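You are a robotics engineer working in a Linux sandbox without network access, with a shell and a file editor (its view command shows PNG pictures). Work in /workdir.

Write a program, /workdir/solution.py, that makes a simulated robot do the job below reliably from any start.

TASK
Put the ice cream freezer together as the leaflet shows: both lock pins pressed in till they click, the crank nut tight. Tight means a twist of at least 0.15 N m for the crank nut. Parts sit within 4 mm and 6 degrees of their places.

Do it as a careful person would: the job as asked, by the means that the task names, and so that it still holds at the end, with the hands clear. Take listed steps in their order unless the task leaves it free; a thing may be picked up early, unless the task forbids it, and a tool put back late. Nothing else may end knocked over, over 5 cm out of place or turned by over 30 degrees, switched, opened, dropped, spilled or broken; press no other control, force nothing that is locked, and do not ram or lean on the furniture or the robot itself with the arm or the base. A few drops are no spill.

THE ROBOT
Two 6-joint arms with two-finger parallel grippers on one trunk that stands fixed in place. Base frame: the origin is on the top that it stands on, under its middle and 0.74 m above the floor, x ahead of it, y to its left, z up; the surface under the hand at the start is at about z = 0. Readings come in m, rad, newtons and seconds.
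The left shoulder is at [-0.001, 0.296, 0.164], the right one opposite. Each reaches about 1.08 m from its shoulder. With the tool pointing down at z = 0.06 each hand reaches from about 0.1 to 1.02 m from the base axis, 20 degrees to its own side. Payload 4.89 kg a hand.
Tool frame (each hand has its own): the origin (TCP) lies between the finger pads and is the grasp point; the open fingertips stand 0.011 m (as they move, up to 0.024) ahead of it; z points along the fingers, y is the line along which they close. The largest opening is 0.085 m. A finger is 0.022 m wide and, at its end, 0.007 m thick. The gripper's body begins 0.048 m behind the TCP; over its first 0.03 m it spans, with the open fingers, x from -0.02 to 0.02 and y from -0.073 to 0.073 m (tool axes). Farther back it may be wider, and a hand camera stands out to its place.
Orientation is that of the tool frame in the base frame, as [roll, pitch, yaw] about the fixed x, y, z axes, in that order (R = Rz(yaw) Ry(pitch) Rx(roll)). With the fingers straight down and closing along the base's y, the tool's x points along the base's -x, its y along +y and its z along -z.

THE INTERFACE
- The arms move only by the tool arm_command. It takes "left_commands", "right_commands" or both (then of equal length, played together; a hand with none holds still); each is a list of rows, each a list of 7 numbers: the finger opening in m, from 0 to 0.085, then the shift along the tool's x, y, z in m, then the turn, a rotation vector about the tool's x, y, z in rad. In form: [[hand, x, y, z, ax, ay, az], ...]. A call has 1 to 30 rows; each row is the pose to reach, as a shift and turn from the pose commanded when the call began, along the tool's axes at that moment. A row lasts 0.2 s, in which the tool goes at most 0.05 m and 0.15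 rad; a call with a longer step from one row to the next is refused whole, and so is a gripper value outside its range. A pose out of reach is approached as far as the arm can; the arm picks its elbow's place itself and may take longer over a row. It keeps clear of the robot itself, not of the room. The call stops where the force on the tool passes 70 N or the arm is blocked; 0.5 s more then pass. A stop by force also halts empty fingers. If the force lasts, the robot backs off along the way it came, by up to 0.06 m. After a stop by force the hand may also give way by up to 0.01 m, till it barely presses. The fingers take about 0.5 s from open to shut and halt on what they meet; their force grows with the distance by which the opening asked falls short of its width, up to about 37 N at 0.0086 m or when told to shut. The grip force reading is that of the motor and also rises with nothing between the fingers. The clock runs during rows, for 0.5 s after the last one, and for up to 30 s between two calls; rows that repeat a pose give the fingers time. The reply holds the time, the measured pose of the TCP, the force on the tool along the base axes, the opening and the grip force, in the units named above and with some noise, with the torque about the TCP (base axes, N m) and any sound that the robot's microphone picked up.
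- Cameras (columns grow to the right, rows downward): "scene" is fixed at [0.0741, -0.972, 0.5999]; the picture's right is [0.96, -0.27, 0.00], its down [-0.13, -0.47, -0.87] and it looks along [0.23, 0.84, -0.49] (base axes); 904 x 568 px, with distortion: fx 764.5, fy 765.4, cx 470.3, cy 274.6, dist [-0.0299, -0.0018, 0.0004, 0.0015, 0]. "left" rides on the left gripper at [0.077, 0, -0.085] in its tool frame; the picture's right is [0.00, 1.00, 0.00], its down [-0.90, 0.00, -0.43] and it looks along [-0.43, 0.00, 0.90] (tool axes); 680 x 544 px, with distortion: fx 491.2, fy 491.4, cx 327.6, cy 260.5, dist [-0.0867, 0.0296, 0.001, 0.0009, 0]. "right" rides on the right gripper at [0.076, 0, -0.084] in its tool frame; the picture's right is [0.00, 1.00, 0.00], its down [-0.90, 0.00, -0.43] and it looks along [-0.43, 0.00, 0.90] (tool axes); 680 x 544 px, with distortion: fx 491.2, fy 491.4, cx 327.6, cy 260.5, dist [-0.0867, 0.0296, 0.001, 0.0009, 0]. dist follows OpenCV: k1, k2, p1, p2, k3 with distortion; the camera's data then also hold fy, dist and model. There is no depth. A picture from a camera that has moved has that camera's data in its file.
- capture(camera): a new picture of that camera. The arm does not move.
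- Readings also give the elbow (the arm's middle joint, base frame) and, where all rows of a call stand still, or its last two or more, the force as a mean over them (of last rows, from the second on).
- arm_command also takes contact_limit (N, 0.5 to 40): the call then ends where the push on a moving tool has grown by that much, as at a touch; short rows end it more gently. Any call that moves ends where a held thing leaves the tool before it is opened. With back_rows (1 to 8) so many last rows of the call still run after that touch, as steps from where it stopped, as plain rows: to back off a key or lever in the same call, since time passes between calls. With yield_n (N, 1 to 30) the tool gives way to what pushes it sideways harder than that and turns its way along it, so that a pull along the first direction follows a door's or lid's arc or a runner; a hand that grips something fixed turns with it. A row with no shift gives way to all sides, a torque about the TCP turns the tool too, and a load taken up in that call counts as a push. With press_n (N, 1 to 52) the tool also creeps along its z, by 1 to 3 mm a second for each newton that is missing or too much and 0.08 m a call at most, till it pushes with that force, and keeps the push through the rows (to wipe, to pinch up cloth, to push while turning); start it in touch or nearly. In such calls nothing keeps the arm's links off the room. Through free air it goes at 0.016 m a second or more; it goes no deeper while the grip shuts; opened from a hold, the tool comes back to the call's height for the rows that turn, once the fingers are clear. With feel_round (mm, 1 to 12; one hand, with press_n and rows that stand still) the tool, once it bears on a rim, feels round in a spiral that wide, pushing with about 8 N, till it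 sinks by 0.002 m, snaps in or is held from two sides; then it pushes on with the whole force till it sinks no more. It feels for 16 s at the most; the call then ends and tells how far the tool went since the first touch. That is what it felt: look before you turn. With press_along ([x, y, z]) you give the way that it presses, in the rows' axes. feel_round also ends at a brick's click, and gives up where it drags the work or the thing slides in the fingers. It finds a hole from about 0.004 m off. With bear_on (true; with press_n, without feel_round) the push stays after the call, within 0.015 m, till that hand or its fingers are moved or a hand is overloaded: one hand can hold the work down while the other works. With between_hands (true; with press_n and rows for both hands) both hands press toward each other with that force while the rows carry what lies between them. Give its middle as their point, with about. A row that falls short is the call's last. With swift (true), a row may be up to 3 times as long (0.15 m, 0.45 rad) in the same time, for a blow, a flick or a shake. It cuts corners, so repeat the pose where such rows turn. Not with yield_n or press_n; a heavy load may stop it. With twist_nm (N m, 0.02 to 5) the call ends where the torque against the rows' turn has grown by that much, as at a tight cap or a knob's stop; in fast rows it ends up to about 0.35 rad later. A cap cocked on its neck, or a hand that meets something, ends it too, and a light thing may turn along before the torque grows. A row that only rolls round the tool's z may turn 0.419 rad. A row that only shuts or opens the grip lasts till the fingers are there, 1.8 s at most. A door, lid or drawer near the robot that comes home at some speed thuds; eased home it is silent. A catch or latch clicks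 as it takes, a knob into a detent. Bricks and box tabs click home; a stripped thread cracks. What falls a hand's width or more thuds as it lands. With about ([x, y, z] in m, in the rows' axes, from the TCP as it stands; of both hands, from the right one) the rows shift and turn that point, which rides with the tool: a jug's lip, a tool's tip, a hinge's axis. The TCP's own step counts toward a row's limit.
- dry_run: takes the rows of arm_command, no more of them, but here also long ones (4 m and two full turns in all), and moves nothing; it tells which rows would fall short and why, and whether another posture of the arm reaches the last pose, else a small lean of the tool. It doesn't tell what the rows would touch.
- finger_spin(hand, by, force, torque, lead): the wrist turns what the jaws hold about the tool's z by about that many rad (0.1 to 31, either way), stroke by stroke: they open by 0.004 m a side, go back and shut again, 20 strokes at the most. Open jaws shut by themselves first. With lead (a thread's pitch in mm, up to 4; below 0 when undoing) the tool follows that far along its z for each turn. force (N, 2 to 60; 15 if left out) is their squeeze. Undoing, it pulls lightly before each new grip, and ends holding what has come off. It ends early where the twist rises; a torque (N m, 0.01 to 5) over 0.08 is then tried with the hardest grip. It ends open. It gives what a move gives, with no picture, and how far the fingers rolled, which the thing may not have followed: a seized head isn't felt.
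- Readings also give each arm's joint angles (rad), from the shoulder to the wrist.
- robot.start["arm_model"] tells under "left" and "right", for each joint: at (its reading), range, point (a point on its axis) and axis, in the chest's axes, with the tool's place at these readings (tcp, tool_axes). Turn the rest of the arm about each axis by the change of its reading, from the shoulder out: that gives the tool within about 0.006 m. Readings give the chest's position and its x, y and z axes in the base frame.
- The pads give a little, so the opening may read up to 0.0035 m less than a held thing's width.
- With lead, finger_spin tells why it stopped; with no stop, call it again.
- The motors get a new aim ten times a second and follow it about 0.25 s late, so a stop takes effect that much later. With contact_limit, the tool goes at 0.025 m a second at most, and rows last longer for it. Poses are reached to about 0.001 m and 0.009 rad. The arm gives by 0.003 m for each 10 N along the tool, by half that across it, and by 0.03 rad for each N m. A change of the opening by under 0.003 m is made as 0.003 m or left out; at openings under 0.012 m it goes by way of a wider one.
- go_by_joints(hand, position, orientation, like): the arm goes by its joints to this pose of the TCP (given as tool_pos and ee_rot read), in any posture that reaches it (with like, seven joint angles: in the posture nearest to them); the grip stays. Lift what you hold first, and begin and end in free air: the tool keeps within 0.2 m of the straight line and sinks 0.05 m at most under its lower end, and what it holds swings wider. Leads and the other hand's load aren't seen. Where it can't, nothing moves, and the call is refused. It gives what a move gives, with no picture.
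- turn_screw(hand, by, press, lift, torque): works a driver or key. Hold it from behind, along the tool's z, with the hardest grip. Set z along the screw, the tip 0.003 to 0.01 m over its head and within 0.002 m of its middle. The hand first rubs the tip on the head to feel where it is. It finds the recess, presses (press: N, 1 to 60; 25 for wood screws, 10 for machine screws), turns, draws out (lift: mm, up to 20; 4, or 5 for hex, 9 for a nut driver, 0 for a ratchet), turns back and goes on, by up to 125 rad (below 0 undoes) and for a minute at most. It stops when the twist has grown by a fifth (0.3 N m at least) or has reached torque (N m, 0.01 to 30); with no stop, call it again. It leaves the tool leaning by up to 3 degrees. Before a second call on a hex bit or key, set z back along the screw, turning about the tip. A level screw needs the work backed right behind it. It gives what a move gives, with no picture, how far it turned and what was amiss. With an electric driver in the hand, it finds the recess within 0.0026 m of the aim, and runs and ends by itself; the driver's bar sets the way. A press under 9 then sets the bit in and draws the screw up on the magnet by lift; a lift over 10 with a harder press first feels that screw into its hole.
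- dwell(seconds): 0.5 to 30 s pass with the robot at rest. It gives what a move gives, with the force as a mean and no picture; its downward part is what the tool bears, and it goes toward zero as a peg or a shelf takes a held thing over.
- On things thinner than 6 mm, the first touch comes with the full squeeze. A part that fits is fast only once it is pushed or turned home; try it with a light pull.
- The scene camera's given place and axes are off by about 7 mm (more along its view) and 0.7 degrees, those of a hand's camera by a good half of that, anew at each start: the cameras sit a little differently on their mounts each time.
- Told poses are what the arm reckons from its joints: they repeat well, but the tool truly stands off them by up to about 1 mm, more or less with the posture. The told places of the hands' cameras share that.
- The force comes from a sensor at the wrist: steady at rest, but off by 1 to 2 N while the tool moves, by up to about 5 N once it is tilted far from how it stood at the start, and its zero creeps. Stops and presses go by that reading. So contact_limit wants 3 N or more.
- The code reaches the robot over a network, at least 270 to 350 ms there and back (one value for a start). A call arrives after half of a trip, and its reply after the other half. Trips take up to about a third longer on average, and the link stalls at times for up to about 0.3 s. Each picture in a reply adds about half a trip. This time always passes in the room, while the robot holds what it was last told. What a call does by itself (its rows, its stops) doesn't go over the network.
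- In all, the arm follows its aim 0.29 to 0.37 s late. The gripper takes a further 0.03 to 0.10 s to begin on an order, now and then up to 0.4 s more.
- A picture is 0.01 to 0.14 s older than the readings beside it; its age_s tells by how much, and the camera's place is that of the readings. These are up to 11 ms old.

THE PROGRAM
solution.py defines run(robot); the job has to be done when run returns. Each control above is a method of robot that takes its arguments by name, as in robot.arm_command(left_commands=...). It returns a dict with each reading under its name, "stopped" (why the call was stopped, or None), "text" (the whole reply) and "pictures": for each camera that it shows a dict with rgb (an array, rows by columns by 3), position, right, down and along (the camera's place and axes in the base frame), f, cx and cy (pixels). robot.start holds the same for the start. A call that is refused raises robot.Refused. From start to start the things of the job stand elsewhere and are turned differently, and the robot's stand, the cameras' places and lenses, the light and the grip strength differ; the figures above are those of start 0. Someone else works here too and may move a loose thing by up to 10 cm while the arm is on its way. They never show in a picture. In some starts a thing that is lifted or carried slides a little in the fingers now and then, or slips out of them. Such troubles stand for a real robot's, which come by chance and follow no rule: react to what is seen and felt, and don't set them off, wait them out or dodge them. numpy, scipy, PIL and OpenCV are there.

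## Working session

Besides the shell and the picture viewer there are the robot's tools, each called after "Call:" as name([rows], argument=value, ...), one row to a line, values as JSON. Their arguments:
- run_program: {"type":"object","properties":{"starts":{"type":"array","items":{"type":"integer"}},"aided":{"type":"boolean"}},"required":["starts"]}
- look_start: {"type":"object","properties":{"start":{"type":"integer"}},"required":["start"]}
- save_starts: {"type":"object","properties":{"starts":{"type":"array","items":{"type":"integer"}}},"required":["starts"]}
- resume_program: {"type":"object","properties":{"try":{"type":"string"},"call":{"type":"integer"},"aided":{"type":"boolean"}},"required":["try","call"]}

Start 0 reads:
time_s: 0.0
left_tool_pos: [0.5607, 0.0232, 0.3188]
left_ee_rot: [3.141, 0.0, -3.14]
left_ft_force: [0.0, 0.0, 0.0]
left_torque: [0.0, 0.0, 0.0]
left_width: 0.0851
left_finger_force: 0.0
left_joint angles: [0.459, 0.318, 0.0, 1.271, 1.59, 1.571, 0.459]
left_elbow: [0.1759, 0.355, 0.5681]
right_tool_pos: [0.4397, -0.4454, 0.2958]
right_ee_rot: [-3.142, 0.0, 3.141]
right_ft_force: [0.0, 0.0, 0.0]
right_torque: [0.0, 0.0, 0.0]
right_width: 0.0851
right_finger_force: 0.0
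right_joint angles: [-0.428, -0.323, 0.0, 1.967, 1.646, 1.571, -0.428]
right_elbow: [-0.0602, -0.358, 0.5669]
chest position: [-0.0001, 0.0001, 0.1642]
chest axes: [[1.0, 0.0004, 0.0], [-0.0004, 1.0, 0.0], [0.0, 0.0, 1.0]]
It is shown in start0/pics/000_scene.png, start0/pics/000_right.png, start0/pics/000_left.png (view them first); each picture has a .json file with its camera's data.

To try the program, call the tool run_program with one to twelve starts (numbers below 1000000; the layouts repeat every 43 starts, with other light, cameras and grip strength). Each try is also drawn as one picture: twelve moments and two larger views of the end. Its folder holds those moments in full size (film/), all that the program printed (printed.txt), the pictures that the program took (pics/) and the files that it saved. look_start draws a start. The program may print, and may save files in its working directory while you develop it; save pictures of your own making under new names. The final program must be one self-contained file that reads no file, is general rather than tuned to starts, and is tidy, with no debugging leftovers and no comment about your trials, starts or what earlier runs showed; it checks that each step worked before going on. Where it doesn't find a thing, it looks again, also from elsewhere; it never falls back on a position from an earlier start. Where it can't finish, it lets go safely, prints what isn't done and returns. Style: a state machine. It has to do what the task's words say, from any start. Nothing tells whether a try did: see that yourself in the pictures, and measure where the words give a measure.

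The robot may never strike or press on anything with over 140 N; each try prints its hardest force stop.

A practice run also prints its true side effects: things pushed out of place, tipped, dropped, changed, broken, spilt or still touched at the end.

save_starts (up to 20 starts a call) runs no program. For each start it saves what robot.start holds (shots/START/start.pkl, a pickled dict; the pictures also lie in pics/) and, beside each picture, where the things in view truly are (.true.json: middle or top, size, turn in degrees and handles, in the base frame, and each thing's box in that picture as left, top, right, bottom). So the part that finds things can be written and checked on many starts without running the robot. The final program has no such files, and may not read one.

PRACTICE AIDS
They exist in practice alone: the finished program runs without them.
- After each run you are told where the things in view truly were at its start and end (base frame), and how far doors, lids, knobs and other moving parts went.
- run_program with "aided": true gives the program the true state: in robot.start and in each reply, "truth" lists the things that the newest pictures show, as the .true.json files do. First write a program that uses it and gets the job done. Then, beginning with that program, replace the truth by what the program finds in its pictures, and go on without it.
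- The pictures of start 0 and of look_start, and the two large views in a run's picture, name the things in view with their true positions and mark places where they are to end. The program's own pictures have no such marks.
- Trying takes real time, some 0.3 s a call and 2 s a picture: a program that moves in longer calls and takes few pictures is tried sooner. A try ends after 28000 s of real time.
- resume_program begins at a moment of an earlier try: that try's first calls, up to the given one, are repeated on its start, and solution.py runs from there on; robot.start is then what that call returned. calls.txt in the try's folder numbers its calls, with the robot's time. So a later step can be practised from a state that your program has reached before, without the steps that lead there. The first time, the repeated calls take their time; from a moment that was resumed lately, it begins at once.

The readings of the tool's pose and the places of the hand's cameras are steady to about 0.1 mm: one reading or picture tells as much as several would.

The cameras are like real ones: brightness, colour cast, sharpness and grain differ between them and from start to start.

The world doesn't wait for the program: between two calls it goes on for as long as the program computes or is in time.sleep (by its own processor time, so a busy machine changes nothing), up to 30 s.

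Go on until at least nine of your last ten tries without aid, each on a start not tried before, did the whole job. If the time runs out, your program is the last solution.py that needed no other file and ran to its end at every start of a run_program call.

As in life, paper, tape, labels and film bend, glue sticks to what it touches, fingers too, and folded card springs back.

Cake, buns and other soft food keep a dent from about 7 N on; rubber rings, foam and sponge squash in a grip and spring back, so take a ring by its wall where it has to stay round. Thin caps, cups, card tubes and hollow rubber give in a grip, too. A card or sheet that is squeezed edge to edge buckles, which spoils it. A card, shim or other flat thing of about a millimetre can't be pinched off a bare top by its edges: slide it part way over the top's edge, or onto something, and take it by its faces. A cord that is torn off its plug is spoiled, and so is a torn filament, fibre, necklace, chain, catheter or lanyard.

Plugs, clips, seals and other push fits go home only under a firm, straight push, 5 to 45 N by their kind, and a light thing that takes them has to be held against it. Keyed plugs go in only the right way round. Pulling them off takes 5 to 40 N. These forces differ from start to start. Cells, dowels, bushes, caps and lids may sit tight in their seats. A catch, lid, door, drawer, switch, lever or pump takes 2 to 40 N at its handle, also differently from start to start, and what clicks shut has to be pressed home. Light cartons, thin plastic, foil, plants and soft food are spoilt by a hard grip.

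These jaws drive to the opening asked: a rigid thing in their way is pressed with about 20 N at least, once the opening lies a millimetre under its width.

```bash
cd /workdir; ls -laR . | head -50; cat start0/pics/*.json; nproc; free -g; python3 -c "import sys, numpy, scipy, cv2, PIL; print(sys.version, numpy.__version__, scipy.__version__, cv2.__version__, PIL.__version__)"; pip list 2>/dev/null | head -80
```

```text
.:
total 16
drwxr-xr-x  4 agent agent 4096 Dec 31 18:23 .
drwxr-xr-x 22 root  root  4096 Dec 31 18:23 ..
drwxr-xr-x  2 agent agent 4096 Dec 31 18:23 pics
drwxr-xr-x  3 agent agent 4096 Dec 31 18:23 start0

./pics:
total 8
drwxr-xr-x 2 agent agent 4096 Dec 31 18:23 .
drwxr-xr-x 4 agent agent 4096 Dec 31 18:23 ..

./start0:
total 12
drwxr-xr-x 3 agent agent 4096 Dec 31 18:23 .
drwxr-xr-x 4 agent agent 4096 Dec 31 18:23 ..
drwxr-xr-x 2 agent agent 4096 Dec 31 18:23 pics

./start0/pics:
total 1436
drwxr-xr-x 2 agent agent   4096 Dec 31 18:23 .
drwxr-xr-x 3 agent agent   4096 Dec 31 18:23 ..
-rw-r--r-- 1 agent agent    274 Jan  1  1970 000_left.json
-rw-r--r-- 1 agent agent 417206 Jan  1  1970 000_left.png
-rw-r--r-- 1 agent agent    273 Jan  1  1970 000_right.json
-rw-r--r-- 1 agent agent 377380 Jan  1  1970 000_right.png
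-rw-r--r-- 1 agent agent    274 Jan  1  1970 000_scene.json
-rw-r--r-- 1 agent agent 649170 Jan  1  1970 000_scene.png
{"position": [0.4833, 0.0236, 0.4029], "right": [-0.0001, 1.0, -0.0002], "down": [0.9022, 0.0001, 0.4312], "along": [0.4312, -0.0002, -0.9022], "f": 491.2, "cx": 327.6, "cy": 260.5, "fy": 491.4, "dist": [-0.0867, 0.0296, 0.001, 0.0009, 0], "model": "radial", "age_s": 0.044}{"position": [0.3628, -0.4449, 0.3795], "right": [0.0006, 1.0, 0.0008], "down": [0.9022, -0.0009, 0.4313], "along": [0.4313, 0.0004, -0.9022], "f": 491.2, "cx": 327.6, "cy": 260.5, "fy": 491.4, "dist": [-0.0867, 0.0296, 0.001, 0.0009, 0], "model": "radial", "age_s": 0.029}{"position": [0.0741, -0.972, 0.5999], "right": [0.9631, -0.269, 0.0], "down": [-0.1318, -0.472, -0.8717], "along": [0.2345, 0.8396, -0.4901], "f": 764.5, "cx": 470.3, "cy": 274.6, "fy": 765.4, "dist": [-0.0299, -0.0018, 0.0004, 0.0015, 0], "model": "radial", "age_s": 0.02}2
               total        used        free      shared  buff/cache   available
Mem:               3           0           3           0           0           3
Swap:              0           0           0
3.13.15 (main, Aug  5 2026, 12:25:43) [GCC 15.3.0] 2.3.5 1.16.1 4.12.0 12.3.0
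```

View /workdir/start0/pics/000_scene.png

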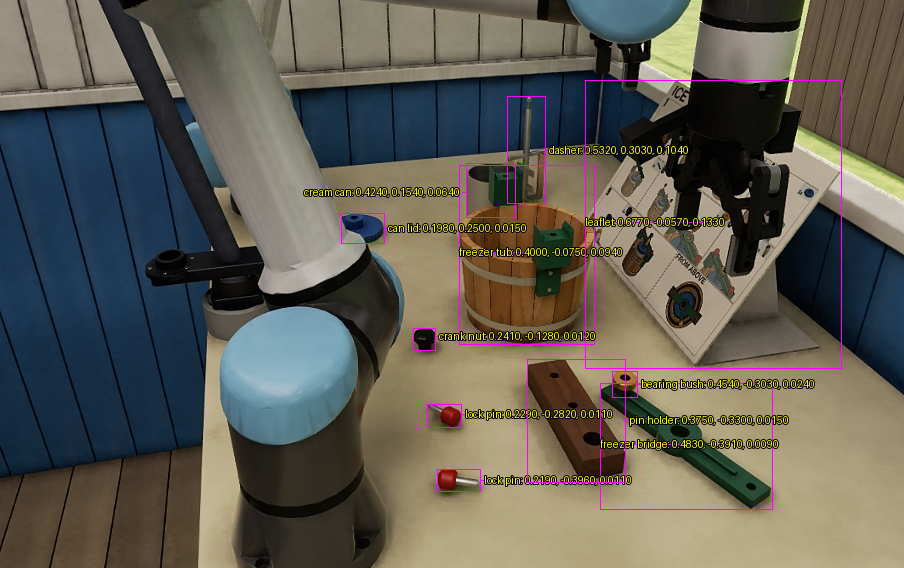

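View /workdir/start0/pics/000_right.png

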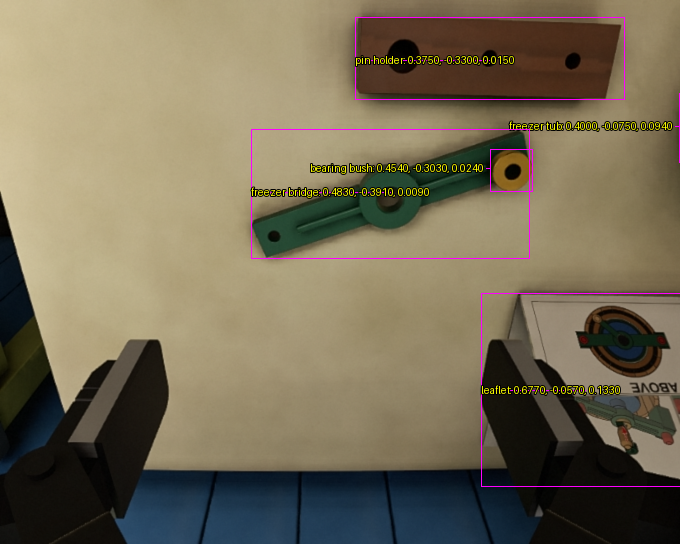

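View /workdir/start0/pics/000_left.png

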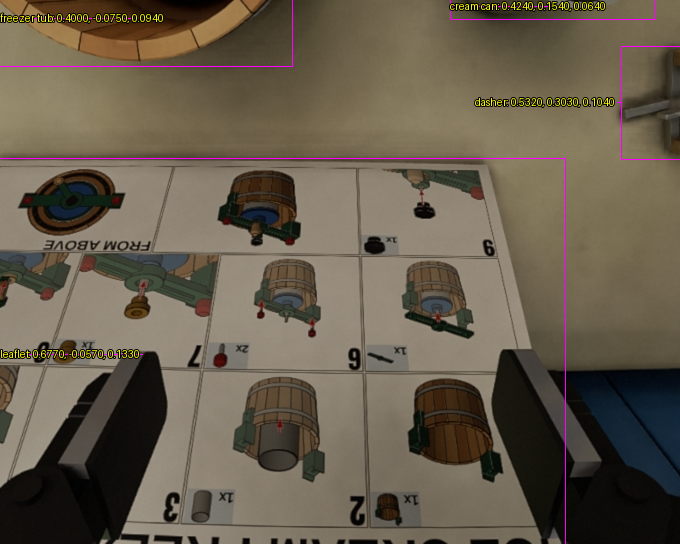

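Call:
save_starts(starts=[0,1,2,3,4,5,6,7,8,9,10,11,12,13,14,15,16,17,18,19])

```text
shots/0: start.pkl, pics/000_scene.true.json, pics/000_right.true.json, pics/000_left.true.json
shots/1: start.pkl, pics/000_scene.true.json, pics/000_right.true.json, pics/000_left.true.json
shots/2: start.pkl, pics/000_scene.true.json, pics/000_right.true.json, pics/000_left.true.json
shots/3: start.pkl, pics/000_scene.true.json, pics/000_right.true.json, pics/000_left.true.json
shots/4: start.pkl, pics/000_scene.true.json, pics/000_right.true.json, pics/000_left.true.json
shots/5: start.pkl, pics/000_scene.true.json, pics/000_right.true.json, pics/000_left.true.json
shots/6: start.pkl, pics/000_scene.true.json, pics/000_right.true.json, pics/000_left.true.json
shots/7: start.pkl, pics/000_scene.true.json, pics/000_right.true.json, pics/000_left.true.json
shots/8: start.pkl, pics/000_scene.true.json, pics/000_right.true.json, pics/000_left.true.json
shots/9: start.pkl, pics/000_scene.true.json, pics/000_right.true.json, pics/000_left.true.json
shots/10: start.pkl, pics/000_scene.true.json, pics/000_right.true.json, pics/000_left.true.json
shots/11: start.pkl, pics/000_scene.true.json, pics/000_right.true.json, pics/000_left.true.json
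shots/12: start.pkl, pics/000_scene.true.json, pics/000_right.true.json, pics/000_left.true.json
shots/13: start.pkl, pics/000_scene.true.json, pics/000_right.true.json, pics/000_left.true.json
shots/14: start.pkl, pics/000_scene.true.json, pics/000_right.true.json, pics/000_left.true.json
shots/15: start.pkl, pics/000_scene.true.json, pics/000_right.true.json, pics/000_left.true.json
shots/16: start.pkl, pics/000_scene.true.json, pics/000_right.true.json, pics/000_left.true.json
shots/17: start.pkl, pics/000_scene.true.json, pics/000_right.true.json, pics/000_left.true.json
shots/18: start.pkl, pics/000_scene.true.json, pics/000_right.true.json, pics/000_left.true.json
shots/19: start.pkl, pics/000_scene.true.json, pics/000_right.true.json, pics/000_left.true.json
```

Call:
look_start(start=1)

```text
time_s: 0.0
left_tool_pos: [0.5254, 0.1977, 0.294]
left_ee_rot: [-3.142, 0.0, 3.141]
left_ft_force: [0.0, 0.0, 0.0]
left_torque: [0.0, 0.0, 0.0]
left_width: 0.0853
left_finger_force: 0.1
left_joint angles: [0.183, 0.023, 0.0, 1.684, 1.707, 1.571, 0.183]
left_elbow: [0.068, 0.411, 0.5891]
right_tool_pos: [0.5294, -0.1853, 0.3463]
right_ee_rot: [3.141, 0.002, -3.141]
right_ft_force: [0.0, 0.0, 0.0]
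right_torque: [0.0, 0.0, 0.0]
right_width: 0.0853
right_finger_force: 0.1
right_joint angles: [0.206, 0.037, 0.0, 1.538, 1.574, 1.571, 0.206]
right_elbow: [0.0729, -0.4099, 0.5892]
chest position: [-0.0, 0.0001, 0.1639]
chest axes: [[1.0, 0.0, 0.0], [0.0, 1.0, 0.0], [0.0, 0.0, 1.0]]
head pan, tilt: [0.126, 1.1]
pictures: runs/002_start1/pics/000_scene.png, runs/002_start1/pics/000_right.png, runs/002_start1/pics/000_left.png
```

```bash
cd /workdir; cat shots/0/pics/000_scene.true.json; echo; cat shots/0/pics/000_right.true.json; echo; cat shots/0/pics/000_left.true.json; echo; python3 -c "
import pickle
d=pickle.load(open('shots/0/start.pkl','rb'))
for k,v in d.items():
    if k=='pictures':
        for c,p in v.items():
            print(c,{kk:(vv.shape if kk=='rgb' else vv) for kk,vv in p.items()})
    else: print(k,repr(v))
"
```

```text
{"time_s": 0.0, "things": [{"name": "freezer tub", "centre": [0.4, -0.075, 0.094], "size": [0.228, 0.185, 0.187], "yaw": -90.0, "tilt": 0, "foot_top_z": [0.0, 0.187], "box": [459, 165, 594, 344]}, {"name": "cream can", "centre": [0.424, 0.154, 0.064], "size": [0.092, 0.092, 0.128], "yaw": -72.0, "tilt": 0, "foot_top_z": [0.0, 0.128], "box": [466, 163, 515, 217]}, {"name": "dasher", "centre": [0.532, 0.303, 0.104], "size": [0.082, 0.082, 0.208], "yaw": -166.0, "tilt": 0, "foot_top_z": [0.0, 0.208], "box": [507, 96, 545, 203]}, {"name": "can lid", "centre": [0.198, 0.25, 0.015], "size": [0.1, 0.1, 0.03], "yaw": -161.0, "tilt": 0, "foot_top_z": [0.0, 0.03], "box": [341, 213, 384, 243]}, {"name": "freezer bridge", "centre": [0.483, -0.391, 0.009], "size": [0.228, 0.05, 0.018], "yaw": -70.0, "tilt": 0, "foot_top_z": [0.0, 0.018], "box": [600, 383, 772, 509]}, {"name": "bearing bush", "centre": [0.454, -0.303, 0.024], "size": [0.03, 0.03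, 0.023], "yaw": 6.0, "tilt": 0, "foot_top_z": [0.012, 0.035], "box": [612, 371, 637, 397]}, {"name": "lock pin", "centre": [0.229, -0.282, 0.011], "size": [0.022, 0.022, 0.045], "yaw": 128.0, "tilt": 90, "foot_top_z": [0.0, 0.022], "box": [427, 404, 461, 427]}, {"name": "lock pin", "centre": [0.219, -0.396, 0.011], "size": [0.022, 0.022, 0.045], "yaw": -25.0, "tilt": 90, "foot_top_z": [0.0, 0.022], "box": [437, 469, 480, 491]}, {"name": "crank nut", "centre": [0.241, -0.128, 0.012], "size": [0.03, 0.03, 0.024], "yaw": -26.0, "tilt": 0, "foot_top_z": [0.0, 0.024], "box": [413, 328, 435, 350]}, {"name": "leaflet", "centre": [0.677, -0.057, 0.133], "size": [0.42, 0.193, 0.265], "yaw": -91.0, "tilt": 0, "foot_top_z": [0.0, 0.265], "box": [585, 80, 841, 368]}, {"name": "pin holder", "centre": [0.375, -0.33, 0.015], "size": [0.18, 0.05, 0.03], "yaw": -90.0, "tilt": 0, "foot_top_z": [0.0, 0.03], "box": [527, 359, 625, 482]}]}
{"time_s": 0.0, "things": [{"name": "freezer tub", "centre": [0.4, -0.075, 0.094], "size": [0.228, 0.185, 0.187], "yaw": -90.0, "tilt": 0, "foot_top_z": [0.0, 0.187], "box": [679, 93, 688, 162]}, {"name": "cream can", "centre": [0.424, 0.154, 0.064], "size": [0.092, 0.092, 0.128], "yaw": -72.0, "tilt": 0, "foot_top_z": [0.0, 0.128]}, {"name": "dasher", "centre": [0.532, 0.303, 0.104], "size": [0.082, 0.082, 0.208], "yaw": -166.0, "tilt": 0, "foot_top_z": [0.0, 0.208]}, {"name": "can lid", "centre": [0.198, 0.25, 0.015], "size": [0.1, 0.1, 0.03], "yaw": -161.0, "tilt": 0, "foot_top_z": [0.0, 0.03]}, {"name": "freezer bridge", "centre": [0.483, -0.391, 0.009], "size": [0.228, 0.05, 0.018], "yaw": -70.0, "tilt": 0, "foot_top_z": [0.0, 0.018], "box": [251, 129, 529, 258]}, {"name": "bearing bush", "centre": [0.454, -0.303, 0.024], "size": [0.03, 0.03, 0.023],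 "yaw": 6.0, "tilt": 0, "foot_top_z": [0.012, 0.035], "box": [490, 149, 532, 191]}, {"name": "lock pin", "centre": [0.229, -0.282, 0.011], "size": [0.022, 0.022, 0.045], "yaw": 128.0, "tilt": 90, "foot_top_z": [0.0, 0.022]}, {"name": "lock pin", "centre": [0.219, -0.396, 0.011], "size": [0.022, 0.022, 0.045], "yaw": -25.0, "tilt": 90, "foot_top_z": [0.0, 0.022]}, {"name": "crank nut", "centre": [0.241, -0.128, 0.012], "size": [0.03, 0.03, 0.024], "yaw": -26.0, "tilt": 0, "foot_top_z": [0.0, 0.024]}, {"name": "leaflet", "centre": [0.677, -0.057, 0.133], "size": [0.42, 0.193, 0.265], "yaw": -91.0, "tilt": 0, "foot_top_z": [0.0, 0.265], "box": [481, 293, 689, 486]}, {"name": "pin holder", "centre": [0.375, -0.33, 0.015], "size": [0.18, 0.05, 0.03], "yaw": -90.0, "tilt": 0, "foot_top_z": [0.0, 0.03], "box": [355, 17, 624, 99]}]}
{"time_s": 0.0, "things": [{"name": "freezer tub", "centre": [0.4, -0.075, 0.094], "size": [0.228, 0.185, 0.187], "yaw": -90.0, "tilt": 0, "foot_top_z": [0.0, 0.187], "box": [-26, -32, 292, 66]}, {"name": "cream can", "centre": [0.424, 0.154, 0.064], "size": [0.092, 0.092, 0.128], "yaw": -72.0, "tilt": 0, "foot_top_z": [0.0, 0.128], "box": [450, -31, 655, 19]}, {"name": "dasher", "centre": [0.532, 0.303, 0.104], "size": [0.082, 0.082, 0.208], "yaw": -166.0, "tilt": 0, "foot_top_z": [0.0, 0.208], "box": [621, 46, 688, 159]}, {"name": "can lid", "centre": [0.198, 0.25, 0.015], "size": [0.1, 0.1, 0.03], "yaw": -161.0, "tilt": 0, "foot_top_z": [0.0, 0.03]}, {"name": "freezer bridge", "centre": [0.483, -0.391, 0.009], "size": [0.228, 0.05, 0.018], "yaw": -70.0, "tilt": 0, "foot_top_z": [0.0, 0.018]}, {"name": "bearing bush", "centre": [0.454, -0.303, 0.024], "size": [0.03, 0.03, 0.023], "yaw": 6.0, "tilt": 0, "foot_top_z": [0.012, 0.035]}, {"name": "lock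 pin", "centre": [0.229, -0.282, 0.011], "size": [0.022, 0.022, 0.045], "yaw": 128.0, "tilt": 90, "foot_top_z": [0.0, 0.022]}, {"name": "lock pin", "centre": [0.219, -0.396, 0.011], "size": [0.022, 0.022, 0.045], "yaw": -25.0, "tilt": 90, "foot_top_z": [0.0, 0.022]}, {"name": "crank nut", "centre": [0.241, -0.128, 0.012], "size": [0.03, 0.03, 0.024], "yaw": -26.0, "tilt": 0, "foot_top_z": [0.0, 0.024]}, {"name": "leaflet", "centre": [0.677, -0.057, 0.133], "size": [0.42, 0.193, 0.265], "yaw": -91.0, "tilt": 0, "foot_top_z": [0.0, 0.265], "box": [-31, 158, 565, 550]}, {"name": "pin holder", "centre": [0.375, -0.33, 0.015], "size": [0.18, 0.05, 0.03], "yaw": -90.0, "tilt": 0, "foot_top_z": [0.0, 0.03]}]}
stopped None
text 'time_s: 0.0\nleft_tool_pos: [0.5607, 0.0232, 0.3188]\nleft_ee_rot: [3.141, 0.0, -3.14]\nleft_ft_force: [0.0, 0.0, 0.0]\nleft_torque: [0.0, 0.0, 0.0]\nleft_width: 0.0851\nleft_finger_force: 0.0\nleft_joint angles: [0.459, 0.318, 0.0, 1.271, 1.59, 1.571, 0.459]\nleft_elbow: [0.1759, 0.355, 0.5681]\nright_tool_pos: [0.4397, -0.4454, 0.2958]\nright_ee_rot: [-3.142, 0.0, 3.141]\nright_ft_force: [0.0, 0.0, 0.0]\nright_torque: [0.0, 0.0, 0.0]\nright_width: 0.0851\nright_finger_force: 0.0\nright_joint angles: [-0.428, -0.323, 0.0, 1.967, 1.646, 1.571, -0.428]\nright_elbow: [-0.0602, -0.358, 0.5669]\nchest position: [-0.0001, 0.0001, 0.1642]\nchest axes: [[1.0, 0.0004, 0.0], [-0.0004, 1.0, 0.0], [0.0, 0.0, 1.0]]'
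time_s 0.0
left_tool_pos [0.5607, 0.0232, 0.3188]
left_ee_rot [3.141, 0.0, -3.14]
left_ft_force [0.0, 0.0, 0.0]
left_torque [0.0, 0.0, 0.0]
left_width 0.0851
left_finger_force 0.0
left_joint angles [0.459, 0.318, 0.0, 1.271, 1.59, 1.571, 0.459]
left_elbow [0.1759, 0.355, 0.5681]
right_tool_pos [0.4397, -0.4454, 0.2958]
right_ee_rot [-3.142, 0.0, 3.141]
right_ft_force [0.0, 0.0, 0.0]
right_torque [0.0, 0.0, 0.0]
right_width 0.0851
right_finger_force 0.0
right_joint angles [-0.428, -0.323, 0.0, 1.967, 1.646, 1.571, -0.428]
right_elbow [-0.0602, -0.358, 0.5669]
chest position [-0.0001, 0.0001, 0.1642]
chest axes [[1.0, 0.0004, 0.0], [-0.0004, 1.0, 0.0], [0.0, 0.0, 1.0]]
scene {'position': array([ 0.0741, -0.972 ,  0.5999]), 'right': array([ 0.9631, -0.269 ,  0.    ]), 'down': array([-0.1318, -0.472 , -0.8717]), 'along': array([ 0.2345,  0.8396, -0.4901]), 'f': 764.5, 'cx': 470.3, 'cy': 274.6, 'fy': 765.4, 'dist': array([-0.0299, -0.0018,  0.0004,  0.0015,  0.    ]), 'model': 'radial', 'age_s': 0.02, 'rgb': (568, 904, 3)}
right {'position': array([ 0.3628, -0.4449,  0.3795]), 'right': array([6.e-04, 1.e+00, 8.e-04]), 'down': array([ 9.022e-01, -9.000e-04,  4.313e-01]), 'along': array([ 4.313e-01,  4.000e-04, -9.022e-01]), 'f': 491.2, 'cx': 327.6, 'cy': 260.5, 'fy': 491.4, 'dist': array([-0.0867,  0.0296,  0.001 ,  0.0009,  0.    ]), 'model': 'radial', 'age_s': 0.029, 'rgb': (544, 680, 3)}
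left {'position': array([0.4833, 0.0236, 0.4029]), 'right': array([-1.e-04,  1.e+00, -2.e-04]), 'down': array([9.022e-01, 1.000e-04, 4.312e-01]), 'along': array([ 4.312e-01, -2.000e-04, -9.022e-01]), 'f': 491.2, 'cx': 327.6, 'cy': 260.5, 'fy': 491.4, 'dist': array([-0.0867,  0.0296,  0.001 ,  0.0009,  0.    ]), 'model': 'radial', 'age_s': 0.044, 'rgb': (544, 680, 3)}
arm_model {'left': {'at': [0.45885, 0.31765, 0.0, 1.27112, 1.58912, 1.57045, 0.45937], 'range': [[-2.96706, 2.96706], [-1.65806, 1.95477], [0.0, 0.0], [0.03491, 2.86234], [-1.15192, 4.76475], [-2.96706, 2.96706], [-3.05433, 3.05433]], 'point': [[0.06, 0.42, 0.0], [-0.0011, 0.2963, 0.0], [-0.0011, 0.2963, 0.0], [0.1759, 0.3549, 0.4038], [0.5273, 0.1813, 0.3967], [0.471, 0.0675, 0.3967], [0.5607, 0.0231, 0.2968]], 'axis': [[0.0, 0.0, -1.0], [0.443, 0.8965, 0.0], [0.0, 0.0, 0.0], [0.443, 0.8965, 0.0], [-0.443, -0.8965, 0.0], [0.8965, -0.443, 0.0005], [-0.0002, 0.0006, 1.0]], 'slides': [False, False, False, False, False, False, False], 'tcp': [0.5608, 0.023, 0.1547], 'tool_axes': [[-1.0, -0.0006, -0.0002], [-0.0006, 1.0, -0.0006], [0.0002, -0.0006, -1.0]]}, 'right': {'at': [-0.42726, -0.32254, 0.0, 1.96786, 1.64532, 1.57027, -0.42726], 'range': [[-2.96706, 2.96706], [-1.65806, 1.95477], [0.0, 0.0], [0.03491, 2.86234], [-1.15192, 4.76475], [-2.96706, 2.96706], [-3.05433, 3.05433]], 'point': [[0.06, -0.42, 0.0], [0.1172, -0.2944, 0.0], [0.1172, -0.2944, 0.0], [-0.0597, -0.3578, 0.4031], [0.2961, -0.5198, 0.3739], [0.3487, -0.4042, 0.3739], [0.4397, -0.4456, 0.2739]], 'axis': [[0.0, 0.0, 1.0], [0.4144, 0.9101, 0.0], [0.0, 0.0, 0.0], [0.4144, 0.9101, 0.0], [-0.4144, -0.9101, 0.0], [-0.9101, 0.4144, 0.0], [0.0002, 0.0006, -1.0]], 'slides': [False, False, False, False, False, False, False], 'tcp': [0.4398, -0.4455, 0.1319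], 'tool_axes': [[-1.0, 0.0001, -0.0002], [0.0001, 1.0, 0.0006], [0.0002, 0.0006, -1.0]]}}
```

View /workdir/runs/002_start1/pics/000_scene.png

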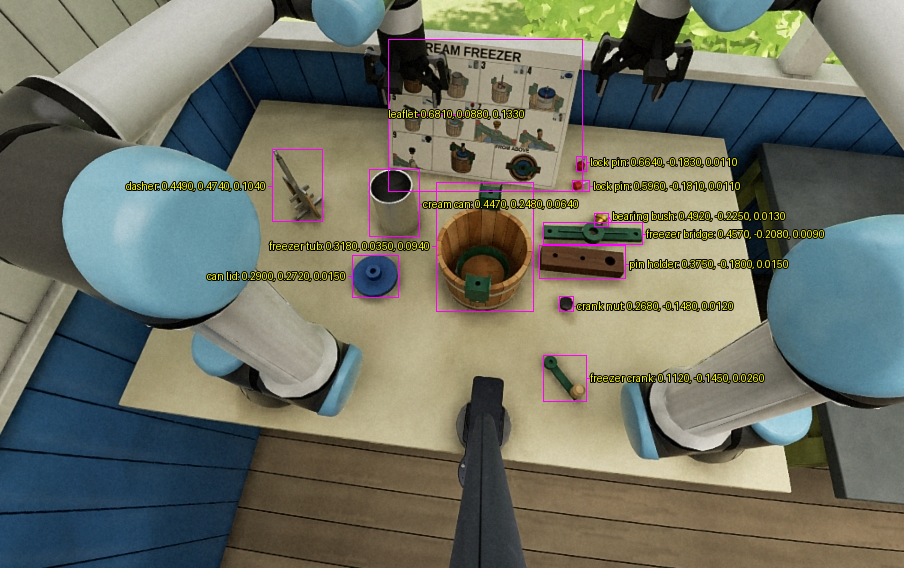

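Call:
save_starts(starts=[20,21,22,23,24,25,26,27,28,29,30,31,32])

```text
shots/20: start.pkl, pics/000_scene.true.json, pics/000_right.true.json, pics/000_left.true.json
shots/21: start.pkl, pics/000_scene.true.json, pics/000_right.true.json, pics/000_left.true.json
shots/22: start.pkl, pics/000_scene.true.json, pics/000_right.true.json, pics/000_left.true.json
shots/23: start.pkl, pics/000_scene.true.json, pics/000_right.true.json, pics/000_left.true.json
shots/24: start.pkl, pics/000_scene.true.json, pics/000_right.true.json, pics/000_left.true.json
shots/25: start.pkl, pics/000_scene.true.json, pics/000_right.true.json, pics/000_left.true.json
shots/26: start.pkl, pics/000_scene.true.json, pics/000_right.true.json, pics/000_left.true.json
shots/27: start.pkl, pics/000_scene.true.json, pics/000_right.true.json, pics/000_left.true.json
shots/28: start.pkl, pics/000_scene.true.json, pics/000_right.true.json, pics/000_left.true.json
shots/29: start.pkl, pics/000_scene.true.json, pics/000_right.true.json, pics/000_left.true.json
shots/30: start.pkl, pics/000_scene.true.json, pics/000_right.true.json, pics/000_left.true.json
shots/31: start.pkl, pics/000_scene.true.json, pics/000_right.true.json, pics/000_left.true.json
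shots/32: start.pkl, pics/000_scene.true.json, pics/000_right.true.json, pics/000_left.true.json
```

```bash
cd /workdir; mkdir -p dev; cat > dev/sheet.py <<'E'
import sys, pickle, cv2, numpy as np
starts=[int(a) for a in sys.argv[2:]]
ims=[]
for s in starts:
    d=pickle.load(open(f'shots/{s}/start.pkl','rb'))
    im=d['pictures']['scene']['rgb'][:,:,::-1].copy()
    im=cv2.resize(im,(904,568))
    cv2.putText(im,str(s),(10,40),0,1.3,(0,255,255),3)
    ims.append(im)
while len(ims)%2: ims.append(np.zeros_like(ims[0]))
cv2.imwrite(sys.argv[1],np.vstack([np.hstack(ims[i:i+2]) for i in range(0,len(ims),2)]))
E
python3 dev/sheet.py dev/s1.png 2 3 4 5 6 7; python3 dev/sheet.py dev/s2.png 8 9 10 11 12 13; python3 dev/sheet.py dev/s3.png 14 15 16 17 18 19
python3 - <<'E'
import json,pickle
for s in range(20):
    d=pickle.load(open(f'/workdir/shots/{s}/start.pkl','rb'))
    print(s,[k for k in d if k not in('pictures',)][-4:],{c:(p['rgb'].shape,p['position'].round(2).tolist(),round(p['f'])) for c,p in d['pictures'].items()})
E
```

```text
0 ['right_elbow', 'chest position', 'chest axes', 'arm_model'] {'scene': ((568, 904, 3), [0.07, -0.97, 0.6], 764), 'right': ((544, 680, 3), [0.36, -0.44, 0.38], 491), 'left': ((544, 680, 3), [0.48, 0.02, 0.4], 491)}
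1 ['chest position', 'chest axes', 'head pan, tilt', 'arm_model'] {'scene': ((568, 904, 3), [-0.09, 0.01, 0.84], 423), 'right': ((544, 680, 3), [0.45, -0.18, 0.43], 491), 'left': ((544, 680, 3), [0.45, 0.2, 0.38], 491)}
2 ['right_elbow', 'chest position', 'chest axes', 'arm_model'] {'scene': ((568, 904, 3), [-0.09, 0.09, 1.13], 764), 'right': ((544, 680, 3), [0.42, -0.26, 0.38], 491), 'left': ((544, 680, 3), [0.45, 0.2, 0.46], 491)}
3 ['chest position', 'chest axes', 'head pan, tilt', 'arm_model'] {'scene': ((568, 904, 3), [-0.09, -0.0, 0.84], 394), 'right': ((544, 680, 3), [0.35, -0.37, 0.48], 491), 'left': ((544, 680, 3), [0.48, 0.08, 0.41], 491)}
4 ['right_elbow', 'chest position', 'chest axes', 'arm_model'] {'scene': ((568, 904, 3), [0.07, -0.82, 0.49], 660), 'right': ((544, 680, 3), [0.44, -0.22, 0.45], 491), 'left': ((544, 680, 3), [0.45, 0.18, 0.4], 491)}
5 ['right_elbow', 'chest position', 'chest axes', 'arm_model'] {'scene': ((568, 904, 3), [-0.01, 0.26, 1.15], 764), 'right': ((544, 680, 3), [0.46, -0.17, 0.43], 491), 'left': ((544, 680, 3), [0.45, 0.4, 0.45], 491)}
6 ['right_elbow', 'chest position', 'chest axes', 'arm_model'] {'scene': ((568, 904, 3), [0.12, 0.1, 1.2], 462), 'right': ((544, 680, 3), [0.48, -0.04, 0.4], 491), 'left': ((544, 680, 3), [0.49, 0.53, 0.44], 491)}
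7 ['right_elbow', 'chest position', 'chest axes', 'arm_model'] {'scene': ((568, 904, 3), [-0.1, 0.15, 1.17], 655), 'right': ((544, 680, 3), [0.54, -0.52, 0.43], 491), 'left': ((544, 680, 3), [0.46, 0.15, 0.4], 491)}
8 ['right_elbow', 'chest position', 'chest axes', 'arm_model'] {'scene': ((568, 904, 3), [0.09, 0.07, 1.13], 432), 'right': ((544, 680, 3), [0.58, -0.28, 0.4], 491), 'left': ((544, 680, 3), [0.45, 0.19, 0.4], 491)}
9 ['right_elbow', 'chest position', 'chest axes', 'arm_model'] {'scene': ((568, 904, 3), [0.07, -0.07, 1.19], 659), 'right': ((544, 680, 3), [0.1, -0.77, 0.4], 491), 'left': ((544, 680, 3), [0.48, 0.07, 0.41], 491)}
10 ['right_elbow', 'chest position', 'chest axes', 'arm_model'] {'scene': ((568, 904, 3), [0.08, 0.02, 1.17], 590), 'right': ((544, 680, 3), [0.57, -0.37, 0.38], 491), 'left': ((544, 680, 3), [0.51, 0.19, 0.42], 491)}
11 ['right_elbow', 'chest position', 'chest axes', 'arm_model'] {'scene': ((568, 904, 3), [-0.7, -1.59, 0.62], 764), 'right': ((544, 680, 3), [0.28, -0.72, 0.38], 491), 'left': ((544, 680, 3), [0.48, 0.09, 0.41], 491)}
12 ['right_elbow', 'chest position', 'chest axes', 'arm_model'] {'scene': ((568, 904, 3), [0.03, 0.13, 1.09], 545), 'right': ((544, 680, 3), [0.49, -0.32, 0.45], 491), 'left': ((544, 680, 3), [0.46, 0.16, 0.45], 491)}
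13 ['right_elbow', 'chest position', 'chest axes', 'arm_model'] {'scene': ((568, 904, 3), [-0.01, 0.24, 1.21], 683), 'right': ((544, 680, 3), [0.54, -0.36, 0.42], 491), 'left': ((544, 680, 3), [0.44, 0.21, 0.39], 491)}
14 ['right_elbow', 'chest position', 'chest axes', 'arm_model'] {'scene': ((568, 904, 3), [-0.02, 0.18, 1.18], 610), 'right': ((544, 680, 3), [0.43, -0.43, 0.39], 491), 'left': ((544, 680, 3), [0.39, 0.08, 0.46], 491)}
15 ['right_elbow', 'chest position', 'chest axes', 'arm_model'] {'scene': ((568, 904, 3), [0.05, -0.8, 0.56], 706), 'right': ((544, 680, 3), [0.43, -0.24, 0.42], 491), 'left': ((544, 680, 3), [0.43, 0.23, 0.44], 491)}
16 ['right_elbow', 'chest position', 'chest axes', 'arm_model'] {'scene': ((568, 904, 3), [0.05, 0.05, 1.16], 620), 'right': ((544, 680, 3), [0.47, -0.14, 0.44], 491), 'left': ((544, 680, 3), [0.47, 0.25, 0.45], 491)}
17 ['right_elbow', 'chest position', 'chest axes', 'arm_model'] {'scene': ((568, 904, 3), [-0.03, 0.09, 1.17], 610), 'right': ((544, 680, 3), [0.56, -0.45, 0.38], 491), 'left': ((544, 680, 3), [0.52, 0.12, 0.38], 491)}
18 ['right_elbow', 'chest position', 'chest axes', 'arm_model'] {'scene': ((568, 904, 3), [-0.16, -1.19, 0.74], 764), 'right': ((544, 680, 3), [0.38, -0.42, 0.41], 491), 'left': ((544, 680, 3), [0.39, 0.06, 0.49], 491)}
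19 ['right_elbow', 'chest position', 'chest axes', 'arm_model'] {'scene': ((568, 904, 3), [-0.02, -0.98, 0.42], 764), 'right': ((544, 680, 3), [0.4, -0.49, 0.48], 491), 'left': ((544, 680, 3), [0.48, 0.01, 0.41], 491)}
```

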